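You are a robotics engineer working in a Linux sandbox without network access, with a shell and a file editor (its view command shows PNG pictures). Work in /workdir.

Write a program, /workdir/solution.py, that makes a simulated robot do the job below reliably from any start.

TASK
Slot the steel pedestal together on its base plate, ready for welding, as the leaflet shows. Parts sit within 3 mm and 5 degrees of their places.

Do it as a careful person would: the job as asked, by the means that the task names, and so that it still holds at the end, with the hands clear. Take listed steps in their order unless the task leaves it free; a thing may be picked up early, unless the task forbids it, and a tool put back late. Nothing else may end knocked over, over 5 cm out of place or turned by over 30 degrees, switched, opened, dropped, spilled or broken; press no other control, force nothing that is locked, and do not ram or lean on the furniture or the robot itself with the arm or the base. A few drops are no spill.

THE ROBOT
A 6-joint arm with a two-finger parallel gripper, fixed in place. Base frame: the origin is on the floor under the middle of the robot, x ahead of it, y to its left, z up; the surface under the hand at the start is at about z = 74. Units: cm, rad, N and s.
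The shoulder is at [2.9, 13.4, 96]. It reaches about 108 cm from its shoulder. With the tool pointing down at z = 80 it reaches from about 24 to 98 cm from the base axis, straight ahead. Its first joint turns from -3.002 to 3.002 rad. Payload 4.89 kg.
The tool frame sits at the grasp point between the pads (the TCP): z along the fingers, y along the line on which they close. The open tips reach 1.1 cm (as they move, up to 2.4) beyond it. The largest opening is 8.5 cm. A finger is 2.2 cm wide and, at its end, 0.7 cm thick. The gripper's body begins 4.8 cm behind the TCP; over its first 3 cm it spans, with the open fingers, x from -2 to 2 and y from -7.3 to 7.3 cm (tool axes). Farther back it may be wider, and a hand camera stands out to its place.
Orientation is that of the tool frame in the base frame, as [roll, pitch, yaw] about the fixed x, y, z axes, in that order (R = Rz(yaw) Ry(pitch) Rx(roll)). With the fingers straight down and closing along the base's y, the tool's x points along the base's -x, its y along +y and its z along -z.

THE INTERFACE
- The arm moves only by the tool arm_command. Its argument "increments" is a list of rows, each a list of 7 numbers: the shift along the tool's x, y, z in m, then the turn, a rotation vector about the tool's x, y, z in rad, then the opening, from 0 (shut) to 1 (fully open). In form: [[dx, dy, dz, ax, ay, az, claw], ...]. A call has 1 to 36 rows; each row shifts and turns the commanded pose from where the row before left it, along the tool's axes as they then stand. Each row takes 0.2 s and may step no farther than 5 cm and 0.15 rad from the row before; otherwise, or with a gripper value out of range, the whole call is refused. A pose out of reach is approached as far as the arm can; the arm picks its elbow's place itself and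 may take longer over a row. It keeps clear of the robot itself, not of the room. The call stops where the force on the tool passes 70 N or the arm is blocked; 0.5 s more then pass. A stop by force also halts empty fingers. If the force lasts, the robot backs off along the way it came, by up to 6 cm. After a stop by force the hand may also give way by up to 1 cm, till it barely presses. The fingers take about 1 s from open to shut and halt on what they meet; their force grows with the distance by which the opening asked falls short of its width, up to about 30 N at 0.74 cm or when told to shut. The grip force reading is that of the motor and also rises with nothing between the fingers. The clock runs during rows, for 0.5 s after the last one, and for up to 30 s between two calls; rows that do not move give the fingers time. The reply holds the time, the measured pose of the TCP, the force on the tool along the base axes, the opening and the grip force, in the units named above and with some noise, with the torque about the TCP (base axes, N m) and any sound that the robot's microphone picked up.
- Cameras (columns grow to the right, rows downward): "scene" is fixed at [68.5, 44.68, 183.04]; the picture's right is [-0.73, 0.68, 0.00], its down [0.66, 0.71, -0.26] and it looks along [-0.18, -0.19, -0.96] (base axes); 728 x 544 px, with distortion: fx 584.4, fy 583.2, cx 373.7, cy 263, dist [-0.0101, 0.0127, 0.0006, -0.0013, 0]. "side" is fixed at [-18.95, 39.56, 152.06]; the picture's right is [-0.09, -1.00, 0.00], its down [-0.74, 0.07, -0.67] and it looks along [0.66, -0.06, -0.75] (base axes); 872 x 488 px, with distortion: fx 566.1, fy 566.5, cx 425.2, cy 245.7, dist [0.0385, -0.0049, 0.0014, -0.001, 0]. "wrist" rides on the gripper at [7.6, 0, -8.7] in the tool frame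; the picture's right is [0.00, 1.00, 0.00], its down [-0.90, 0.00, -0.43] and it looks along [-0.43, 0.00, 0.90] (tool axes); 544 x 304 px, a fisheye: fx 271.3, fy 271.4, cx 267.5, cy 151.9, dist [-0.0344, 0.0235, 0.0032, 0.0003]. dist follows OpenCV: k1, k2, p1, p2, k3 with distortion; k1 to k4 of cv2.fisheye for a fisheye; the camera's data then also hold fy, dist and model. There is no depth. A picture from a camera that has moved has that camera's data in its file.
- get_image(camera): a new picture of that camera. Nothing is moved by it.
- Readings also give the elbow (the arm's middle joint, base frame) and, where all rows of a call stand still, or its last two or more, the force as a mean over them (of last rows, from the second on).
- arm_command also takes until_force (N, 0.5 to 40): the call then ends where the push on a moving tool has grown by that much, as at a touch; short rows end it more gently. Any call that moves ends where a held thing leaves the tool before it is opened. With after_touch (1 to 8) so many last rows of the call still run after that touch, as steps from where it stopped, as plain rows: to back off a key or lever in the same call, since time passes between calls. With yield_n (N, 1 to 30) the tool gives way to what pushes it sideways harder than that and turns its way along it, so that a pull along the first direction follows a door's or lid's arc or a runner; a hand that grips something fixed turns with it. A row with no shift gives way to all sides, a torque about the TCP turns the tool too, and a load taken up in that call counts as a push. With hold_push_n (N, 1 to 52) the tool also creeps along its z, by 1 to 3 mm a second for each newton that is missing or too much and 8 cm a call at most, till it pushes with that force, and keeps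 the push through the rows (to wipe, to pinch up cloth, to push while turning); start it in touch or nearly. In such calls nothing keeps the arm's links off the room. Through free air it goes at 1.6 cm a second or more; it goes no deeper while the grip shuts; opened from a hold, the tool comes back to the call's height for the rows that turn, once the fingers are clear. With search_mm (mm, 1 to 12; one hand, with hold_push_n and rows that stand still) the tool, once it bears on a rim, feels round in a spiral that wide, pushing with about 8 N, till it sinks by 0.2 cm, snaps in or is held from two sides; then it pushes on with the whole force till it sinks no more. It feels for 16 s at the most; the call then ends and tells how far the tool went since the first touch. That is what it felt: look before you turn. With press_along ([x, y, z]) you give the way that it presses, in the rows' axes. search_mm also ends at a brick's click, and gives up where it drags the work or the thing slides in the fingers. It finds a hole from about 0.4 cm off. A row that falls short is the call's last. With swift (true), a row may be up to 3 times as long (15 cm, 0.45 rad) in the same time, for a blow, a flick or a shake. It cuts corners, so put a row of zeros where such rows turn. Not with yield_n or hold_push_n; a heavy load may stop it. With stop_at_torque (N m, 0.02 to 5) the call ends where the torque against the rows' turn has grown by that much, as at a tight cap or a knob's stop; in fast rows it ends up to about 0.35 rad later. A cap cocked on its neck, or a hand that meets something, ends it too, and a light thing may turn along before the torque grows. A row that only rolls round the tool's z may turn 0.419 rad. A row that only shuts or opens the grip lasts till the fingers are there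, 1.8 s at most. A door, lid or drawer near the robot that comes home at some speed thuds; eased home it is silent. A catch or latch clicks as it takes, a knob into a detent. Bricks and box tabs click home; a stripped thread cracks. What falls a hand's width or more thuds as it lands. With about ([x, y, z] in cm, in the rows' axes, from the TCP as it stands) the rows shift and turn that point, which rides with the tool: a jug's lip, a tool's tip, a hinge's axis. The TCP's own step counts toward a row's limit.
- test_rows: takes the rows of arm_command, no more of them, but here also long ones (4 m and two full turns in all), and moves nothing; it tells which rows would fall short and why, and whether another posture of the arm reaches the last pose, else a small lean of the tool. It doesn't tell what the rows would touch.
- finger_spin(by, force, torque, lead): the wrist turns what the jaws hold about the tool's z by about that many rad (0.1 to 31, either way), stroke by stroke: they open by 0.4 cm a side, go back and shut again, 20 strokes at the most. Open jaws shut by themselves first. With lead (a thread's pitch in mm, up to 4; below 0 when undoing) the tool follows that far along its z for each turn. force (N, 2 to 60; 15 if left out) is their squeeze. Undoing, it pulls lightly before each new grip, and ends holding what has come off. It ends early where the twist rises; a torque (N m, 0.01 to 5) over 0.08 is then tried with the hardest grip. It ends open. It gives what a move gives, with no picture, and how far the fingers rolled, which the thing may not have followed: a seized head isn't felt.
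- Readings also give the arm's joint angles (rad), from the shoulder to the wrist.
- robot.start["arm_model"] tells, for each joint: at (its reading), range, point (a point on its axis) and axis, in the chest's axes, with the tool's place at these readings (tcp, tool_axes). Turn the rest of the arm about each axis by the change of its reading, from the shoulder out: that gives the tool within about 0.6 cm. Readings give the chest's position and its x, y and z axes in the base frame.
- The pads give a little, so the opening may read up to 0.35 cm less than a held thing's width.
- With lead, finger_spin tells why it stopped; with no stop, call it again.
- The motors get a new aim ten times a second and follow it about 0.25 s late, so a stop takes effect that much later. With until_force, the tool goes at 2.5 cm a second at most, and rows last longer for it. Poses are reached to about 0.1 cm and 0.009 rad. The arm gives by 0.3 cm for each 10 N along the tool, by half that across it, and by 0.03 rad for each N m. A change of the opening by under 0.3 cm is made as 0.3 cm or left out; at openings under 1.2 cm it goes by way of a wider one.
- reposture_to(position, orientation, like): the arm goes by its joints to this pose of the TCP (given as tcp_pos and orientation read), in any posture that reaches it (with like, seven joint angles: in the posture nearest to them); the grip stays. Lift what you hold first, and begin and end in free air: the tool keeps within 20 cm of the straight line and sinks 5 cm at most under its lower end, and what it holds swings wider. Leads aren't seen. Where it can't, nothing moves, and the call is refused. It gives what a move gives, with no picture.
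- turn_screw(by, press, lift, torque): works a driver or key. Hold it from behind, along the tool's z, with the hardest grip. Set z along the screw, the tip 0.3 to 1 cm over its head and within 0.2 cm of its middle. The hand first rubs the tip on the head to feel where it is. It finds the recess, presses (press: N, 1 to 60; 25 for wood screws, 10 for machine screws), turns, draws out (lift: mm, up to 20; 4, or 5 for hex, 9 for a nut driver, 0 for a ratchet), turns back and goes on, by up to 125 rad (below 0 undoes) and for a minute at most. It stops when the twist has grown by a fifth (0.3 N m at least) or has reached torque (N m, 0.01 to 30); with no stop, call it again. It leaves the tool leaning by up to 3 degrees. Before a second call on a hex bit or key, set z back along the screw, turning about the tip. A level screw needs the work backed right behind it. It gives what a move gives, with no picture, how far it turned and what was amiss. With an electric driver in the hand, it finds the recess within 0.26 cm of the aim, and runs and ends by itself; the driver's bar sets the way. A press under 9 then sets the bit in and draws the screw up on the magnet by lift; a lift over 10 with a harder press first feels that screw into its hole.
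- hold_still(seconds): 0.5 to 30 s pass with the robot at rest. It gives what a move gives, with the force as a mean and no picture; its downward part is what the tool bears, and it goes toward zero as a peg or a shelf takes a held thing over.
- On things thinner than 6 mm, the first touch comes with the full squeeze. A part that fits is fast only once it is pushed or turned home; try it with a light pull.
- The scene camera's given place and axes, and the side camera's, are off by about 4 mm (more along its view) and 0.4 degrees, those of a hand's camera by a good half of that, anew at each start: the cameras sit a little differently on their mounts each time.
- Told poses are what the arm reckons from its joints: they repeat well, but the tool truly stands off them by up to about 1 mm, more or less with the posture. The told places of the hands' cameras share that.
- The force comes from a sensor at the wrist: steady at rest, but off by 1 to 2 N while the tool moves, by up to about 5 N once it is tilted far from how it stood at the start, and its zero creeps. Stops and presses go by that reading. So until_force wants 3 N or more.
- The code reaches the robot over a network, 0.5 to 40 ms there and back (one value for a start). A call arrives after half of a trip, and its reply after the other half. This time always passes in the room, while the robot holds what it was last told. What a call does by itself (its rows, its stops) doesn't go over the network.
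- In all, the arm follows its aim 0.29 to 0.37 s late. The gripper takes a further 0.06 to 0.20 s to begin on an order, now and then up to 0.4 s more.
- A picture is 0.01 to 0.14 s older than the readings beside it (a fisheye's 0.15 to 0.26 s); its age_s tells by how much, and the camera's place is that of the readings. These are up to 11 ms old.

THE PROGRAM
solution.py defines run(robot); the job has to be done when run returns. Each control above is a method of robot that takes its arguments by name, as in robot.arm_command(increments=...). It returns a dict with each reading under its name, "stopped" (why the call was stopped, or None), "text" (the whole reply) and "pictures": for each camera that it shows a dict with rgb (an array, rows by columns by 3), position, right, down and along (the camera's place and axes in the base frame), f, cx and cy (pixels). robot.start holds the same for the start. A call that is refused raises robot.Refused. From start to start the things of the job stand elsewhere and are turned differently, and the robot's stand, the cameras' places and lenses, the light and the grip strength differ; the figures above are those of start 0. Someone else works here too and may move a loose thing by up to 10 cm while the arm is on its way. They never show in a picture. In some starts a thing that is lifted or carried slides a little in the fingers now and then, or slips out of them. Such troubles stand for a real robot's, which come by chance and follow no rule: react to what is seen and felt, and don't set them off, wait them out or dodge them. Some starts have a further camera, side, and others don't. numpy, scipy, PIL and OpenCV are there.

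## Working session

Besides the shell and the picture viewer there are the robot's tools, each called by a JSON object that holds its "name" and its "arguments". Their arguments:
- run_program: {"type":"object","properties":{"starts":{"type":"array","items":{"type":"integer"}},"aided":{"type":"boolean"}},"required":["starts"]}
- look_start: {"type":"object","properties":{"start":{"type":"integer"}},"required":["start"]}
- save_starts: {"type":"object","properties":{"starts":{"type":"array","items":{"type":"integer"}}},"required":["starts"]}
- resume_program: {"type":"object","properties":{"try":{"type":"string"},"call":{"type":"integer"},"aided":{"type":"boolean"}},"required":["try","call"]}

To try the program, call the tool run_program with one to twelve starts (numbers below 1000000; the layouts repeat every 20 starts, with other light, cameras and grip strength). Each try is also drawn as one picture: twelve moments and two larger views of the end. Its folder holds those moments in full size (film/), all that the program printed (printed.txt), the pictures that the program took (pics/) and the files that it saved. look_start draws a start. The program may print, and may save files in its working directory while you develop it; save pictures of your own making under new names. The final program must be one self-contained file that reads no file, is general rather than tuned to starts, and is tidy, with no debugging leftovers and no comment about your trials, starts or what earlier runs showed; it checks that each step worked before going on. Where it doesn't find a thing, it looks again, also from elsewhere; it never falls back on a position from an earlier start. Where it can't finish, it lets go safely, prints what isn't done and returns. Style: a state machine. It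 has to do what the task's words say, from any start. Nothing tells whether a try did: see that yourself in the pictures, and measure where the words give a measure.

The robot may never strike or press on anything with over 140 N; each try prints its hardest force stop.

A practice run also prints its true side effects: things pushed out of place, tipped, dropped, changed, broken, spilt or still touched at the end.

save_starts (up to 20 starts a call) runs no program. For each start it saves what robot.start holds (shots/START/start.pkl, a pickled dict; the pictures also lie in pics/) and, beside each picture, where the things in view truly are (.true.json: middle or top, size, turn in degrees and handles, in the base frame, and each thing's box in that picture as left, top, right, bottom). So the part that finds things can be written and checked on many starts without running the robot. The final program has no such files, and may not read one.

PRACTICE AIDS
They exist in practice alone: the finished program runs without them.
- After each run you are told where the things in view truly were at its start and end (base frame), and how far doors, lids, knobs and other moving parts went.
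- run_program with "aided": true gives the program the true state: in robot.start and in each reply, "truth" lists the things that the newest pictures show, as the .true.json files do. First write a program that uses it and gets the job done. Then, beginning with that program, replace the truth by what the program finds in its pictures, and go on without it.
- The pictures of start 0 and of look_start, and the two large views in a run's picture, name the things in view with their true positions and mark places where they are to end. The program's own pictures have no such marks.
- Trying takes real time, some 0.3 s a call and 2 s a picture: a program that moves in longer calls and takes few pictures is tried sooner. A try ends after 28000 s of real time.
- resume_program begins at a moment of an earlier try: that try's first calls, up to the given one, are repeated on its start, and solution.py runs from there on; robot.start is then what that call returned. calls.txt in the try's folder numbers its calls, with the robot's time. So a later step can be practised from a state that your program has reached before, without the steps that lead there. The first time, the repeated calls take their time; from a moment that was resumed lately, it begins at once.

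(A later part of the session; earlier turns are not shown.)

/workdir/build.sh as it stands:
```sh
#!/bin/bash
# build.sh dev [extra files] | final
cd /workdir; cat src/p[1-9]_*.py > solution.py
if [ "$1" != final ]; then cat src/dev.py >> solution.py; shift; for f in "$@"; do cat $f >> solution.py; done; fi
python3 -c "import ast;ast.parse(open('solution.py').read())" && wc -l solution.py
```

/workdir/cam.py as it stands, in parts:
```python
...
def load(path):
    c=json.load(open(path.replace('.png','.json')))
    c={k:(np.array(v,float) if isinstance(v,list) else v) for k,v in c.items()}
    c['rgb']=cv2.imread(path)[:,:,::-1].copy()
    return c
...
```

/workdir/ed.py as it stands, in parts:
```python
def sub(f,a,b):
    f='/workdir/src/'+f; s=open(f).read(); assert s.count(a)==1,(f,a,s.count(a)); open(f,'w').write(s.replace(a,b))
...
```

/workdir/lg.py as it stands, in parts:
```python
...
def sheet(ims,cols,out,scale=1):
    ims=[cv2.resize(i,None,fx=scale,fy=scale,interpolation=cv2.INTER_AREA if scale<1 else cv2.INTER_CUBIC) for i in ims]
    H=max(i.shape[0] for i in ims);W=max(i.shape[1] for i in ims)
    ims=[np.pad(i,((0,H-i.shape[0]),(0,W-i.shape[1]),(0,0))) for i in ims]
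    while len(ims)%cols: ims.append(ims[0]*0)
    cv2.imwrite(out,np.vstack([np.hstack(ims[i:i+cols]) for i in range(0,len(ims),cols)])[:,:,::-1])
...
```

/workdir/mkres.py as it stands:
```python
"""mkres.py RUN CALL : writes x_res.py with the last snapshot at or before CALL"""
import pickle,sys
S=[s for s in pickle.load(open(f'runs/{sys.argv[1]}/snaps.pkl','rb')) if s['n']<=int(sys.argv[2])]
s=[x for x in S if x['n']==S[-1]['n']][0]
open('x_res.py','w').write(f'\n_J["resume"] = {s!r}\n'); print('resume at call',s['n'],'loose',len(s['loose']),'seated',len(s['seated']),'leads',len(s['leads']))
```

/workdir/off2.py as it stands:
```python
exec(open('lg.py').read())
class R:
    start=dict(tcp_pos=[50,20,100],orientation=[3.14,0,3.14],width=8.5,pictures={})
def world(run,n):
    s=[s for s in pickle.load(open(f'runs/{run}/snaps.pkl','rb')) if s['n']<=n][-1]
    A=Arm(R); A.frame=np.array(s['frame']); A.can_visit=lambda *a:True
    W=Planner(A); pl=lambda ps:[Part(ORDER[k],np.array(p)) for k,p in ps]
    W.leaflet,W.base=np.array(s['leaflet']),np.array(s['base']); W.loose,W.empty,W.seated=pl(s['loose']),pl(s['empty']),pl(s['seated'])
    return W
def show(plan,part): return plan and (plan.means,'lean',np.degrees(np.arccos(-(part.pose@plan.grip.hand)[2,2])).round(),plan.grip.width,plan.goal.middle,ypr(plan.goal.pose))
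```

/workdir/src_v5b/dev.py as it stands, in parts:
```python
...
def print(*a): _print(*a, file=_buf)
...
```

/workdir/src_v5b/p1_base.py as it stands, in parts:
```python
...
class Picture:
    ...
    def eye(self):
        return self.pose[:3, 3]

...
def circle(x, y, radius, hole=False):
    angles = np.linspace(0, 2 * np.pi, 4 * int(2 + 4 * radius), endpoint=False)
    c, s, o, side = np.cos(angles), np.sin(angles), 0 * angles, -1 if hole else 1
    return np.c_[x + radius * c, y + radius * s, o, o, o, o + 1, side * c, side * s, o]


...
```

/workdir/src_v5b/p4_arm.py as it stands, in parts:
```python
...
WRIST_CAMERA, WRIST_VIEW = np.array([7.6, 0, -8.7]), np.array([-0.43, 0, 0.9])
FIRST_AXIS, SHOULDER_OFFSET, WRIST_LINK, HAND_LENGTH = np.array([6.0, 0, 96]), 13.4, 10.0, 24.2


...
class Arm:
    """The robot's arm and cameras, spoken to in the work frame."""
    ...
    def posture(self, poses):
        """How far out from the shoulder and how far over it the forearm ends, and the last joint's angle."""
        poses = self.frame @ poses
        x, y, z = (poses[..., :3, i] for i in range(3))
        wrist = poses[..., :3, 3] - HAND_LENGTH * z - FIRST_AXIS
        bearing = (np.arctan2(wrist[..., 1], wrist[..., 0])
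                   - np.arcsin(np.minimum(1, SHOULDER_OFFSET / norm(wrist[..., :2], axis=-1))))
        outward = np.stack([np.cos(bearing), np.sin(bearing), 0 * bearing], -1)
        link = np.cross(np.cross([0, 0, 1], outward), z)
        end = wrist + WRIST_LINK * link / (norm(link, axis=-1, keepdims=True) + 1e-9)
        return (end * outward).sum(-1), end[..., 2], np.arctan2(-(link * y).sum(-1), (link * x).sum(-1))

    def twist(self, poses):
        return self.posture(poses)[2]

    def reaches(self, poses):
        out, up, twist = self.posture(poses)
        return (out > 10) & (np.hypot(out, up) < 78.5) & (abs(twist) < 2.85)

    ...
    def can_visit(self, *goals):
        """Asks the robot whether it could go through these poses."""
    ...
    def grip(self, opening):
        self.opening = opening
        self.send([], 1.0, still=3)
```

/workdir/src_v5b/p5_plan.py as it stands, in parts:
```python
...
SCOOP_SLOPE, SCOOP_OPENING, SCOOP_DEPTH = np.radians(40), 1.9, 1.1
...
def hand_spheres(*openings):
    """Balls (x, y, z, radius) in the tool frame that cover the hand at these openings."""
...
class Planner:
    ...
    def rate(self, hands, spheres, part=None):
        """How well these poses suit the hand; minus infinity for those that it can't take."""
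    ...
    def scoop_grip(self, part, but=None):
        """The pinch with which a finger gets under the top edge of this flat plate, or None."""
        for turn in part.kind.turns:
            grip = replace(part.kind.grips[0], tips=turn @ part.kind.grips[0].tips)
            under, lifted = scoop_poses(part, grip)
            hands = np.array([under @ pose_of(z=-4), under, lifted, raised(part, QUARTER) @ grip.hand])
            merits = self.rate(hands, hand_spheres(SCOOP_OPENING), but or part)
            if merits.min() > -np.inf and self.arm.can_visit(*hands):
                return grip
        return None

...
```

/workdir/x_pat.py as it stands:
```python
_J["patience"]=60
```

```bash
cd /workdir && cat > q30.py <<'EOF'
exec(open('off2.py').read())
M=pickle.load(open('runs/040_start116/map.pkl','rb'))
H=np.array([m[0] for m in M]); o,u,t=np.array([m[1:4] for m in M]).T
last=np.array([bool(m[4]) and '5' in m[4].split('(')[0] for m in M]); bad=np.array([bool(m[4]) for m in M])
W=H[:,:3,3]-24.2*H[:,:3,2]
d=np.hypot(o,u)
for lo,hi in zip((10,12,14,15,16,17,18,20,24),(12,14,15,16,17,18,20,24,40)):
    k=(d>lo)&(d<=hi); print(lo,hi,k.sum(),last[k].sum(),bad[k].sum())
k=(d>16)&last
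import collections
print(collections.Counter(M[i][4].split('(')[-1][:60] for i in np.flatnonzero(k)))
for i in np.flatnonzero(k)[:60]: print(np.round(H[i,:3,3]),np.round(W[i]),round(o[i]),round(u[i]),round(t[i],1),M[i][4][-70:])
EOF
python3 q30.py
```

```text
10 12 15 15 15
12 14 43 43 43
14 15 20 15 15
15 16 37 10 10
16 17 43 9 9
17 18 46 6 6
18 20 99 21 21
20 24 254 41 41
24 40 843 55 56
Counter({"row 5: the arm would meet the robot's body; short by 1.1 cm ": 3, "row 4: the arm would meet the robot's body; short by 8.4 cm ": 3, "row 3: the arm would meet the robot's body; short by 5.6 cm ": 3, "row 5: the arm would meet the robot's body; short by 1.0 cm ": 2, "row 4: the arm would meet the robot's body; short by 3.5 cm ": 2, "row 5: the arm would meet the robot's body; short by 3.2 cm ": 2, "row 4: the arm would meet the robot's body; short by 2.6 cm ": 2, "row 4: the arm would meet the robot's body; short by 8.8 cm ": 2, "row 3: the arm would meet the robot's body; short by 0.6 cm ": 2, "row 4: the arm would meet the robot's body; short by 2.8 cm ": 2, "row 4: the arm would meet the robot's body; short by 9.9 cm ": 2, "row 4: the arm would meet the robot's body; short by 4.0 cm ": 2, "row 5: the arm would meet the robot's body; short by 1.8 cm ": 2, "row 4: the arm would meet the robot's body; short by 7.9 cm ": 2, "row 4: the arm would meet the robot's body; short by 6.0 cm ": 2, "row 4: the arm would meet the robot's body; short by 10.2 cm": 2, "row 4: the arm would meet the robot's body; short by 11.1 cm": 1, "row 3: the arm would meet the robot's body; short by 9.0 cm ": 1, "row 3: the arm would meet the robot's body; short by 4.4 cm ": 1, "row 5: the arm would meet the robot's body; short by 9.5 cm ": 1, "row 4: the arm would meet the robot's body; short by 7.1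 cm ": 1, "row 5: the arm would meet the robot's body; short by 9.3 cm ": 1, "row 4: the arm would meet the robot's body; short by 0.9 cm ": 1, "row 3: the arm would meet the robot's body; short by 5.5 cm ": 1, "row 4: the arm would meet the robot's body; short by 2.5 cm ": 1, "row 4: the arm would meet the robot's body; short by 10.0 cm": 1, "row 3: the arm would meet the robot's body; short by 5.4 cm ": 1, "row 4: the arm would meet the robot's body; short by 9.5 cm ": 1, "row 3: the arm would meet the robot's body; short by 7.6 cm ": 1, "row 4: the arm would meet the robot's body; short by 3.8 cm ": 1, "row 4: the arm would meet the robot's body; short by 7.5 cm ": 1, "row 3: the arm would meet the robot's body; short by 2.2 cm ": 1, "row 5: the arm would meet the robot's body; short by 7.4 cm ": 1, "row 3: the arm would meet the robot's body; short by 8.6 cm ": 1, "row 5: the arm would meet the robot's body; short by 7.7 cm ": 1, "row 5: the arm would meet the robot's body; short by 5.0 cm ": 1, "row 5: the arm would meet the robot's body; short by 5.4 cm ": 1, "row 5: the arm would meet the robot's body; short by 2.3 cm ": 1, "row 4: the arm would meet the robot's body; short by 7.7 cm ": 1, "row 4: the arm would meet the robot's body; short by 7.4 cm ": 1, "row 4: the arm would meet the robot's body; short by 10.4 cm": 1, "row 5: the arm would meet the robot's body; short by 5.5 cm ": 1, "row 5: the arm would meet the robot's body; short by 1.2 cm ": 1, "row 5: the arm would meet the robot's body; short by 0.3 cm ": 1, "row 3: the arm would meet the robot's body; short by 1.8 cm ": 1, "row 4: the arm would meet the robot's body; short by 9.0 cm ": 1, "row 4: the arm would meet the robot's body; short by 9.3 cm ": 1, "row 5: the arm would meet the robot's body; short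 by 3.4 cm ": 1, "row 4: the arm would meet the robot's body; short by 4.4 cm ": 1, "row 5: the arm would meet the robot's body; short by 5.7 cm ": 1, "row 4: the arm would meet the robot's body; short by 3.4 cm ": 1, "row 5: the arm would meet the robot's body; short by 9.9 cm ": 1, "row 3: the arm would meet the robot's body; short by 3.0 cm ": 1, "row 3: the arm would meet the robot's body; short by 9.7 cm ": 1, "row 5: the arm would meet the robot's body; short by 1.7 cm ": 1, "row 3: the arm would meet the robot's body; short by 1.5 cm ": 1, "row 3: the arm would meet the robot's body; short by 2.7 cm ": 1, "row 4: the arm would meet the robot's body; short by 5.6 cm ": 1, "row 5: the arm would meet the robot's body; short by 6.2 cm ": 1, "row 4: the arm would meet the robot's body; short by 1.6 cm ": 1, "row 5: the arm would meet the robot's body; short by 6.7 cm ": 1, "row 4: the arm would meet the robot's body; short by 1.0 cm ": 1, "row 4: the arm would meet the robot's body; short by 11.4 cm": 1, "row 4: the arm would meet the robot's body; short by 10.7 cm": 1, "row 4: the arm would meet the robot's body; short by 5.4 cm ": 1, "row 3: the arm would meet the robot's body; short by 4.7 cm ": 1, "row 5: the arm would meet the robot's body; short by 10.8 cm": 1, "row 3: the arm would meet the robot's body; short by 4.8 cm ": 1, "row 4: the arm would meet the robot's body; short by 6.2 cm ": 1, "row 5: the arm would meet the robot's body; short by 10.7 cm": 1, "row 3: the arm would meet the robot's body; short by 4.1 cm ": 1, "row 4: the arm would meet the robot's body; short by 8.3 cm ": 1, "row 4: the arm would meet the robot's body; short by 5.0 cm ": 1, "row 5: the arm would meet the robot's body; short by 1.3 cm ": 1, "row 5: the arm would meet the robot's body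; short by 1.9 cm ": 1, "row 4: the arm would meet the robot's body; short by 7.6 cm ": 1, "row 4: the arm would meet the robot's body; short by 5.7 cm ": 1, "row 4: the arm would meet the robot's body; short by 10.1 cm": 1, "row 4: the arm would meet the robot's body; short by 4.8 cm ": 1, "row 5: the arm would meet the robot's body; short by 0.7 cm ": 1, "row 4: the arm would meet the robot's body; short by 3.3 cm ": 1, "row 4: the arm would meet the robot's body; short by 7.0 cm ": 1, "row 4: the arm would meet the robot's body; short by 8.7 cm ": 1, "row 4: the arm would meet the robot's body; short by 1.2 cm ": 1, "row 5: the arm would meet the robot's body; short by 3.1 cm ": 1, "row 3: the arm would meet the robot's body; short by 4.9 cm ": 1, "row 4: the arm would meet the robot's body; short by 0.7 cm ": 1, "row 4: the arm would meet the robot's body; short by 10.8 cm": 1, "row 3: the arm would meet the robot's body; short by 0.3 cm ": 1, "row 4: the arm would meet the robot's body; short by 2.3 cm ": 1, "row 4: the arm would meet the robot's body; short by 5.3 cm ": 1, "row 4: the arm would meet the robot's body; short by 3.9 cm ": 1, "row 4: the arm would meet the robot's body; short by 1.8 cm ": 1, "row 5: the arm would meet the robot's body; short by 6.1 cm ": 1, "row 4: the arm would meet the robot's body; short by 8.9 cm ": 1, "row 4: the arm would meet the robot's body; short by 4.6 cm ": 1, "row 4: the arm would meet the robot's body; short by 4.2 cm ": 1, "row 5: the arm would meet the robot's body; short by 5.3 cm ": 1, "row 5: the arm would meet the robot's body; short by 6.5 cm ": 1, "row 4: the arm would meet the robot's body; short by 8.5 cm ": 1, "row 5: the arm would meet the robot's body; short by 3.7 cm ": 1, "row 3: the arm would meet the robot's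 body; short by 4.0 cm ": 1, "row 3: the arm would meet the robot's body; short by 3.1 cm ": 1, "row 4: the arm would meet the robot's body; short by 2.2 cm ": 1, "row 4: the arm would meet the robot's body; short by 9.6 cm ": 1, "row 4: the arm would meet the robot's body; short by 8.0 cm ": 1, "row 5: the arm would meet the robot's body; short by 5.1 cm ": 1, "row 3: the arm would meet the robot's body; short by 0.8 cm ": 1, "row 3: the arm would meet the robot's body; short by 4.3 cm ": 1, "row 5: the arm would meet the robot's body; short by 1.4 cm ": 1, "row 4: the arm would meet the robot's body; short by 9.1 cm ": 1, "row 4: the arm would meet the robot's body; short by 2.7 cm ": 1, "row 4: the arm would meet the robot's body; short by 6.8 cm ": 1})
[ 5. 38. 87.] [  1.  35. 110.] 23 13 1.0 1.1 cm and 0.07 rad; another posture of the arm reaches the last pose)
[ 1. 29. 91.] [-16.  31. 107.] 27 15 2.7 .0 cm and 0.209 rad; another posture of the arm reaches the last pose)
[ 6. 29. 87.] [-13.  31. 102.] 24 9 -0.6 .4 cm and 0.209 rad; another posture of the arm reaches the last pose)
[12. 29. 88.] [ 12.  27. 112.] 14 15 -1.5 h the tool turned by [-0.192, -0.175, -0.017] rad about the base axes)
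[ 9. 23. 91.] [  3.  27. 114.] 14 19 0.4  with the tool turned by [-0.262, 0.0, -0.07] rad about the base axes)
[17. 14. 80.] [36. 11. 95.] 23 7 -0.2 th the tool turned by [-0.175, -0.035, 0.192] rad about the base axes)
[11. 25. 88.] [  8.  27. 112.] 13 16 2.4 with the tool turned by [-0.157, -0.209, 0.0] rad about the base axes)
[11. 30. 90.] [ 13.  27. 114.] 15 18 0.2 ith the tool turned by [-0.262, 0.035, 0.017] rad about the base axes)
[14. 21. 89.] [ 10.  25. 113.] 12 17 1.1 th the tool turned by [-0.506, 0.122, -0.087] rad about the base axes)
[-1. 40. 92.] [ -4.  36. 115.] 25 18 1.9 .5 cm and 0.052 rad; another posture of the arm reaches the last pose)
[ 9. 31. 88.] [ 10.  34. 112.] 21 17 0.5 .5 cm and 0.035 rad; another posture of the arm reaches the last pose)
[ 9. 27. 88.] [ 17.  24. 110.] 13 17 -2.7 ith the tool turned by [0.244, 0.035, -0.087] rad about the base axes)
[ 3. 35. 87.] [  4.  34. 111.] 21 15 2.3 .0 cm and 0.192 rad; another posture of the arm reaches the last pose)
[-0. 23. 82.] [-12.  26. 103.] 19 9 0.7 .4 cm and 0.122 rad; another posture of the arm reaches the last pose)
[15. 20. 92.] [  9.  26. 115.] 13 20 0.3 h the tool turned by [-0.419, -0.314, -0.017] rad about the base axes)
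[ 2. 29. 90.] [ -0.  25. 114.] 12 16 -0.1 h the tool turned by [-0.436, -0.279, -0.087] rad about the base axes)
[-1. 40. 88.] [ -9.  33. 110.] 24 11 2.8 .6 cm and 0.157 rad; another posture of the arm reaches the last pose)
[15. 20. 91.] [  8.  28. 113.] 14 18 0.7 h the tool turned by [-0.244, -0.105, -0.035] rad about the base axes)
[ 5. 28. 86.] [  4.  29. 110.] 16 15 2.7  with the tool turned by [0.0, -0.262, 0.017] rad about the base axes)
[11. 20. 92.] [ -6.  29. 107.] 19 16 -2.0 with the tool turned by [0.175, 0.175, 0.087] rad about the base axes)
[ 5. 41. 87.] [  4.  30. 109.] 17 8 0.5 .8 cm and 0.122 rad; another posture of the arm reaches the last pose)
[14. 17. 90.] [ 16.  23. 113.] 11 19 0.8 th the tool turned by [-0.157, 0.209, -0.035] rad about the base axes)
[13. 25. 86.] [ 13.  25. 111.] 12 15 -0.8 es with the tool turned by [-0.262, 0.0, 0.0] rad about the base axes)
[20. 14. 87.] [ 33.   1. 103.] 16 14 -1.1 ith the tool turned by [-0.192, 0.017, 0.175] rad about the base axes)
[ 7. 21. 81.] [ -6.  30. 100.] 20 8 -0.8 .4 cm and 0.384 rad; another posture of the arm reaches the last pose)
[ 6. 26. 88.] [ -0.  33. 110.] 21 17 1.7  0.6 cm and 0.0 rad; another posture of the arm reaches the last pose)
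[11. 29. 90.] [ 11.  28. 114.] 15 18 -0.5 h the tool turned by [-0.209, -0.157, -0.017] rad about the base axes)
[ 0. 45. 89.] [-12.  37. 108.] 29 9 0.1 .6 cm and 0.209 rad; another posture of the arm reaches the last pose)
[ 8. 34. 91.] [ 14.  24. 113.] 12 16 -1.0 with the tool turned by [0.157, 0.209, 0.052] rad about the base axes)
[13. 20. 91.] [ 15.  24. 115.] 12 21 -0.4 ith the tool turned by [0.122, 0.227, -0.035] rad about the base axes)
[14. 21. 84.] [ 13.  24. 108.] 11 13 -1.4 ith the tool turned by [0.122, -0.227, 0.035] rad about the base axes)
[28.  6. 87.] [ 32. -13. 101.] 20 13 -2.5 with the tool turned by [-0.14, 0.105, 0.192] rad about the base axes)
[ 1. 41. 89.] [ -5.  34. 111.] 24 12 0.7 5.6 cm and 0.07 rad; another posture of the arm reaches the last pose)
[ 4. 26. 82.] [  1.  27. 106.] 14 10 1.1 .4 cm and 0.035 rad; another posture of the arm reaches the last pose)
[ 8. 38. 93.] [  6.  37. 117.] 25 20 0.1 .7 cm and 0.157 rad; another posture of the arm reaches the last pose)
[10. 24. 92.] [  3.  28. 115.] 15 20 -0.6 h the tool turned by [-0.244, -0.052, -0.052] rad about the base axes)
[ 0. 39. 87.] [  0.  39. 111.] 27 15 1.7 0.4 cm and 0.07 rad; another posture of the arm reaches the last pose)
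[13. 22. 90.] [ 28.  11. 106.] 13 17 -2.0 th the tool turned by [-0.419, -0.157, 0.279] rad about the base axes)
[ 3. 44. 92.] [  3.  27. 110.] 17 7 1.6 .9 cm and 0.157 rad; another posture of the arm reaches the last pose)
[37. 31. 78.] [18. 26. 91.] 19 -13 -2.1 with the tool turned by [0.14, -0.157, 0.157] rad about the base axes)
[ 7. 23. 88.] [  9.  30. 111.] 18 18 -0.0 th the tool turned by [-0.122, -0.209, 0.087] rad about the base axes)
[33.  0. 83.] [ 27. -16. 100.] 15 10 -0.8 ith the tool turned by [-0.227, 0.122, 0.035] rad about the base axes)
[ 6. 23. 94.] [ -3.  35. 113.] 25 22 -1.5 .8 cm and 0.122 rad; another posture of the arm reaches the last pose)
[ 4. 33. 89.] [  2.  27. 112.] 14 13 -2.3  with the tool turned by [0.244, 0.07, 0.035] rad about the base axes)
[13. 29. 92.] [ 10.  29. 116.] 16 19 0.7 th the tool turned by [-0.244, -0.07, -0.035] rad about the base axes)
[ 3. 29. 87.] [  2.  29. 111.] 16 15 -2.2 es with the tool turned by [0.244, 0.07, 0.0] rad about the base axes)
[12. 31. 94.] [ 19.  32. 117.] 22 23 2.4 ith the tool turned by [0.017, 0.262, -0.017] rad about the base axes)
[-1. 31. 87.] [  6.  25. 109.] 12 13 -2.4 with the tool turned by [0.244, 0.07, -0.052] rad about the base axes)
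[-1. 27. 91.] [ 17.  19. 106.] 10 17 2.5 with the tool turned by [-0.087, 0.14, 0.192] rad about the base axes)
[23.  2. 87.] [ 30.  -4. 109.] 11 17 0.6 ith the tool turned by [-0.052, 0.244, 0.087] rad about the base axes)
[ 7. 38. 87.] [  9.  29. 109.] 16 10 1.9 3.4 cm and 0.07 rad; another posture of the arm reaches the last pose)
[ 5. 32. 94.] [ 11.  38. 117.] 26 24 -2.2 .9 cm and 0.628 rad; another posture of the arm reaches the last pose)
[-1. 33. 93.] [ -4.  40. 115.] 30 23 -1.7 .0 cm and 0.157 rad; another posture of the arm reaches the last pose)
[18. 25. 88.] [ 18.  26. 112.] 15 16 -1.9 with the tool turned by [-0.262, -0.052, 0.0] rad about the base axes)
[ 2. 32. 92.] [-18.  31. 106.] 27 13 -0.8 .7 cm and 0.524 rad; another posture of the arm reaches the last pose)
[25.  2. 93.] [ 30. -15. 110.] 17 21 -0.2  with the tool turned by [-0.14, 0.14, 0.175] rad about the base axes)
[ 3. 45. 86.] [ -3.  34. 106.] 24 5 -0.7 .5 cm and 0.052 rad; another posture of the arm reaches the last pose)
[ 6. 29. 87.] [ -8.  34. 106.] 25 13 -1.2 .7 cm and 0.157 rad; another posture of the arm reaches the last pose)
[ 6. 22. 94.] [  5.  33. 115.] 21 23 -0.2 with the tool turned by [-0.209, -0.14, 0.07] rad about the base axes)
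[ 8. 23. 90.] [  5.  27. 114.] 13 18 1.6 th the tool turned by [-0.244, -0.07, -0.017] rad about the base axes)
```

```bash
cd /workdir && cat > q30.py <<'EOF'
exec(open('off2.py').read())
M=pickle.load(open('runs/040_start116/map.pkl','rb'))
H=np.array([m[0] for m in M]); o,u,t=np.array([m[1:4] for m in M]).T
bad=np.array([bool(m[4]) for m in M])
W=H[:,:3,3]-24.2*H[:,:3,2]; wr=W-FIRST_AXIS
d=np.hypot(o,u)
bear=np.arctan2(wr[:,1],wr[:,0])-np.arcsin(13.4/norm(wr[:,:2],axis=1))
el=np.arctan2(u,o)+np.arccos((42.5**2+d**2-39.2**2)/(2*42.5*d))
eo=42.5*np.cos(el)
def plot(x,y,name):
    im=np.full((450,500,3),255,'u1'); X=(x-x.min())/np.ptp(x)*440+45; Y=420-(y-y.min())/np.ptp(y)*400
    for a,b,c in zip(X,Y,bad[k]): cv2.circle(im,(int(a),int(b)),2,(255,0,0) if c else (0,160,0),-1)
    for v in range(int(x.min())//10*10+10,int(x.max()),10): cv2.putText(im,str(v),(int((v-x.min())/np.ptp(x)*440+38),445),0,.45,(0,0,0))
    for v in range(int(y.min())//5*5+5,int(y.max()),5): cv2.putText(im,str(v),(2,int(425-(v-y.min())/np.ptp(y)*400)),0,.45,(0,0,0))
    cv2.putText(im,name,(50,14),0,.5,(0,0,255)); return im
k=d>15.5
sheet([plot(np.degrees(bear[k]),eo[k],'bearing, elbow out'),plot((6+eo*np.cos(bear))[k],(eo*np.sin(bear))[k],'elbow x,y')],2,'v/a.png')
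EOF
python3 q30.py
```

```text
(no output)
```

View /workdir/v/a.png

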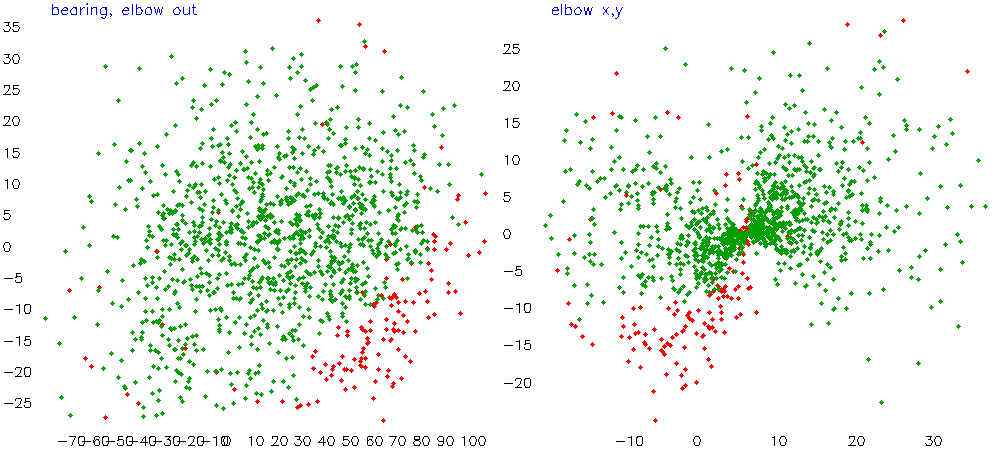

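```bash
cd /workdir && grep -n "posture(" src/*.py && cat > e1.py <<'EOF'
from ed import *
sub('p4_arm.py', '''FIRST_AXIS, SHOULDER_OFFSET, WRIST_LINK, HAND_LENGTH = np.array([6.0, 0, 96]), 13.4, 10.0, 24.2
''', '''FIRST_AXIS, SHOULDER_OFFSET = np.array([6.0, 0, 96]), 13.4
UPPER_ARM, FOREARM, WRIST_LINK, HAND_LENGTH = 42.5, 39.2, 10.0, 24.2
''')
sub('p4_arm.py', '''"""How far out from the shoulder and how far over it the forearm ends, and the last joint's angle."""''',
 '''"""The first joint's angle, how far out from and over the shoulder the forearm ends, the last joint's angle."""''')
sub('p4_arm.py', '''        return (end * outward).sum(-1), end[..., 2], np.arctan2(-(link * y).sum(-1), (link * x).sum(-1))''',
 '''        return bearing, (end * outward).sum(-1), end[..., 2], np.arctan2(-(link * y).sum(-1), (link * x).sum(-1))''')
sub('p4_arm.py', "return self.posture(poses)[2]", "return self.posture(poses)[3]")
sub('p4_arm.py', '''        out, up, twist = self.posture(poses)
        return (out > 10) & (np.hypot(out, up) < 78.5) & (abs(twist) < 2.85)''',
'''        """Whether the arm gets there without folding up, or leaning back so far that it meets the robot's body."""
        bearing, out, up, twist = self.posture(poses)
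        span = np.hypot(out, up).clip(1)
        spread = np.arccos(np.clip((UPPER_ARM ** 2 + span ** 2 - FOREARM ** 2) / (2 * UPPER_ARM * span), -1, 1))
        elbow = UPPER_ARM * np.cos(np.arctan2(up, out) + spread)
        return (out > 10) & (span > 16.5) & (span < 78.5) & (elbow > 26 * bearing - 32) & (abs(twist) < 2.85)''')
sub('p5_plan.py', '''            merits = self.rate(hands, hand_spheres(SCOOP_OPENING), but or part)
            if merits.min() > -np.inf and self.arm.can_visit(*hands):''',
'''            merits = self.rate(hands, hand_spheres(SCOOP_OPENING), but or part)
            fresh = all(norm((part.pose @ grip.hand - tried)[:3, 3]) > 4 for tried in self.tried)
            if fresh and merits.min() > -np.inf and self.arm.can_visit(*hands):''')
EOF
python3 e1.py && ./build.sh final && cat > q30.py <<'EOF'
exec(open('off2.py').read())
M=pickle.load(open('runs/040_start116/map.pkl','rb'))
H=np.array([m[0] for m in M]); bad=np.array([bool(m[4]) for m in M])
class R: start=dict(tcp_pos=[50,24,97],orientation=[3.14,0,3.14],width=8.5,pictures={})
A=Arm(R); A.frame=np.eye(4); ok=A.reaches(H)
print((ok&bad).sum(),(ok&~bad).sum(),(~ok&bad).sum(),(~ok&~bad).sum())
for i in np.flatnonzero(ok&bad): print(np.round(H[i,:3,3]),np.round(A.posture(H[i]),1),M[i][4][:60], round(np.degrees(np.arccos(-H[i,2,2]))))
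EOF
python3 q30.py; cat off2.py | head -30
```

```text
src/p4_arm.py:53:    def posture(self, poses):
src/p4_arm.py:66:        return self.posture(poses)[2]
src/p4_arm.py:69:        out, up, twist = self.posture(poses)
1672 solution.py
19 1086 197 98
[17. 14. 80.] [-0.1 22.7  7.  -0.2] row 5 (row 5: the arm would meet the robot's body; short by  51
[20. 14. 87.] [-0.5 16.5 14.2 -1.1] row 5 (row 5: the arm would meet the robot's body; short by  49
[28.  6. 87.] [-1.  19.8 13.1 -2.5] row 5 (row 5: the arm would meet the robot's body; short by  55
[13. 22. 90.] [-0.1 13.3 17.  -2. ] row 5 (row 5: the arm would meet the robot's body; short by  49
[ 3. 44. 92.] [ 1.2 16.7  6.9  1.6] row 4, 5 (row 4: the arm would meet the robot's body; short  44
[37. 31. 78.] [  0.7  19.3 -13.   -2.1] row 5 (row 5: the arm would meet the robot's body; short by  57
[33.  0. 83.] [-1.2 15.4  9.8 -0.8] row 5 (row 5: the arm would meet the robot's body; short by  47
[23.  2. 87.] [-0.8 11.1 17.1  0.6] row 5 (row 5: the arm would meet the robot's body; short by  23
[25.  2. 93.] [-1.1 17.1 20.9 -0.2] row 5 (row 5: the arm would meet the robot's body; short by  44
[ 3. 45. 86.] [ 1.4 23.6  4.9 -0.7] row 3, 4, 5 (row 3: the arm would meet the robot's body; sho 33
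[20. 18. 93.] [-0.7 10.7 18.3  0.3] row 5 (row 5: the arm would meet the robot's body; short by  55
[27. -2. 89.] [-1.  14.9 18.6  1.4] row 5 (row 5: the arm would meet the robot's body; short by  28
[ 4. 46. 80.] [ 1.1 17.4 -7.8 -2. ] row 4, 5 (row 4: the arm would meet the robot's body; short  51
[25.  6. 93.] [-0.9 10.4 22.  -0.1] row 5 (row 5: the arm would meet the robot's body; short by  34
[14. 22. 94.] [ 0.  14.  22.3 -2.2] row 5 (row 5: the arm would meet the robot's body; short by  40
[14. 20. 92.] [ 0.2 12.3 21.9  0.8] row 5 (row 5: the arm would meet the robot's body; short by  27
[17. 42. 82.] [ 1.  16.  -7.8 -0.1] row 4, 5 (row 4: the arm would meet the robot's body; short  55
[18. 13. 82.] [-0.5 17.3  7.8  1. ] row 5 (row 5: the arm would meet the robot's body; short by  56
[10. 49. 78.] [  1.   19.9 -12.4  -0.9] row 5 (row 5: the arm would meet the robot's body; short by  56
exec(open('lg.py').read())
class R:
    start=dict(tcp_pos=[50,20,100],orientation=[3.14,0,3.14],width=8.5,pictures={})
def world(run,n):
    s=[s for s in pickle.load(open(f'runs/{run}/snaps.pkl','rb')) if s['n']<=n][-1]
    A=Arm(R); A.frame=np.array(s['frame']); A.can_visit=lambda *a:True
    W=Planner(A); pl=lambda ps:[Part(ORDER[k],np.array(p)) for k,p in ps]
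    W.leaflet,W.base=np.array(s['leaflet']),np.array(s['base']); W.loose,W.empty,W.seated=pl(s['loose']),pl(s['empty']),pl(s['seated'])
    return W
def show(plan,part): return plan and (plan.means,'lean',np.degrees(np.arccos(-(part.pose@plan.grip.hand)[2,2])).round(),plan.grip.width,plan.goal.middle,ypr(plan.goal.pose))
```

```bash
cd /workdir && python3 mkres.py 038_start116 161 && ./build.sh dev x_pat.py x_res.py
```

```text
resume at call 159 loose 15 seated 1 leads 60
1773 solution.py
```

{"name": "resume_program", "arguments": {"try": "038_start116", "call": 159, "aided": true}}

```text
start 116: the program ran to its end; ended at 1005 s after 390 calls; force stops 0; side effects: none; picture: runs/041_start116/film.png
truly, at the start (base frame, cm): long web middle [24.0, 75.0, 77.7], turned -45.0 degrees; long web middle [20.5, 71.4, 77.7], turned -45.0 degrees; cross rib middle [61.2, 37.8, 76.9], turned -45.0 degrees; cross rib middle [57.6, 34.3, 76.9], turned -45.0 degrees; cross rib middle [54.1, 30.8, 76.9], turned -45.0 degrees; end plate middle [12.0, 70.0, 77.4], turned -45.0 degrees; end plate middle [19.1, 62.9, 77.4], turned -45.0 degrees; slotted top plate middle [52.0, 21.6, 76.6], turned -45.0 degrees; wide bush middle [48.7, 14.3, 75.2], turned -60.0 degrees; wide bush middle [79.8, 42.1, 75.2], turned 115.0 degrees; lifting lug middle [8.1, 64.7, 76.8], turned -45.0 degrees; lifting lug middle [13.8, 59.0, 76.8], turned -45.0 degrees; corner boss middle [73.2, 16.4, 75.2], turned 136.0 degrees; corner boss middle [74.2, 34.2, 75.2], turned -65.0 degrees; corner boss middle [55.7, 48.6, 75.2], turned 152.0 degrees; corner boss middle [70.6, 19.9, 75.2], turned 24.0 degrees
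truly, at the end (base frame, cm): long web middle [37.5, 48.8, 77.3], turned -45.0 degrees; long web middle [40.3, 51.6, 77.3], turned -45.0 degrees; cross rib middle [35.1, 54.1, 77.5], turned 45.0 degrees; cross rib middle [39.0, 50.2, 77.5], turned 45.0 degrees; cross rib middle [42.8, 46.3, 77.5], turned 45.0 degrees; end plate middle [44.4, 44.7, 77.0], turned -135.0 degrees; end plate middle [33.4, 55.7, 77.0], turned -135.0 degrees; slotted top plate middle [38.9, 50.2, 80.2], turned -45.0 degrees; wide bush middle [37.0, 52.2, 80.8], turned -19.0 degrees; wide bush middle [40.9, 48.3, 80.8], turned 135.0 degrees; lifting lug middle [43.9, 45.3, 81.9], turned -135.0 degrees; lifting lug middle [33.9, 55.2, 81.9], turned -135.0 degrees; corner boss middle [42.5, 39.3, 75.3], turned -177.0 degrees; corner boss middle [35.3, 61.2, 75.3], turned -24.0 degrees; corner boss middle [49.9, 46.6, 75.3], turned 152.0 degrees; corner boss middle [28.0, 53.8, 75.3], turned 74.0 degrees
END real 817 s; calls 549 pics 57 left []
```

```bash
cd /workdir && python3 sm.py 041 | cut -c1-170 | head -70
```

```text
##### 041_start116 w1 r1 r1 r1 p1 p1 p1 b1 b1 l5[0.0,-0.07] l1 b1 b1 b1(sl0.63) b1 | scans 0 exam 1 base ['([-0.01, -0.0], -0.1)'] maxF 12.7 left []
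```

```bash
cd /workdir && rm -rf src_v5c && cp -r src src_v5c && ./build.sh dev x_pat.py
```

```text
1771 solution.py
```

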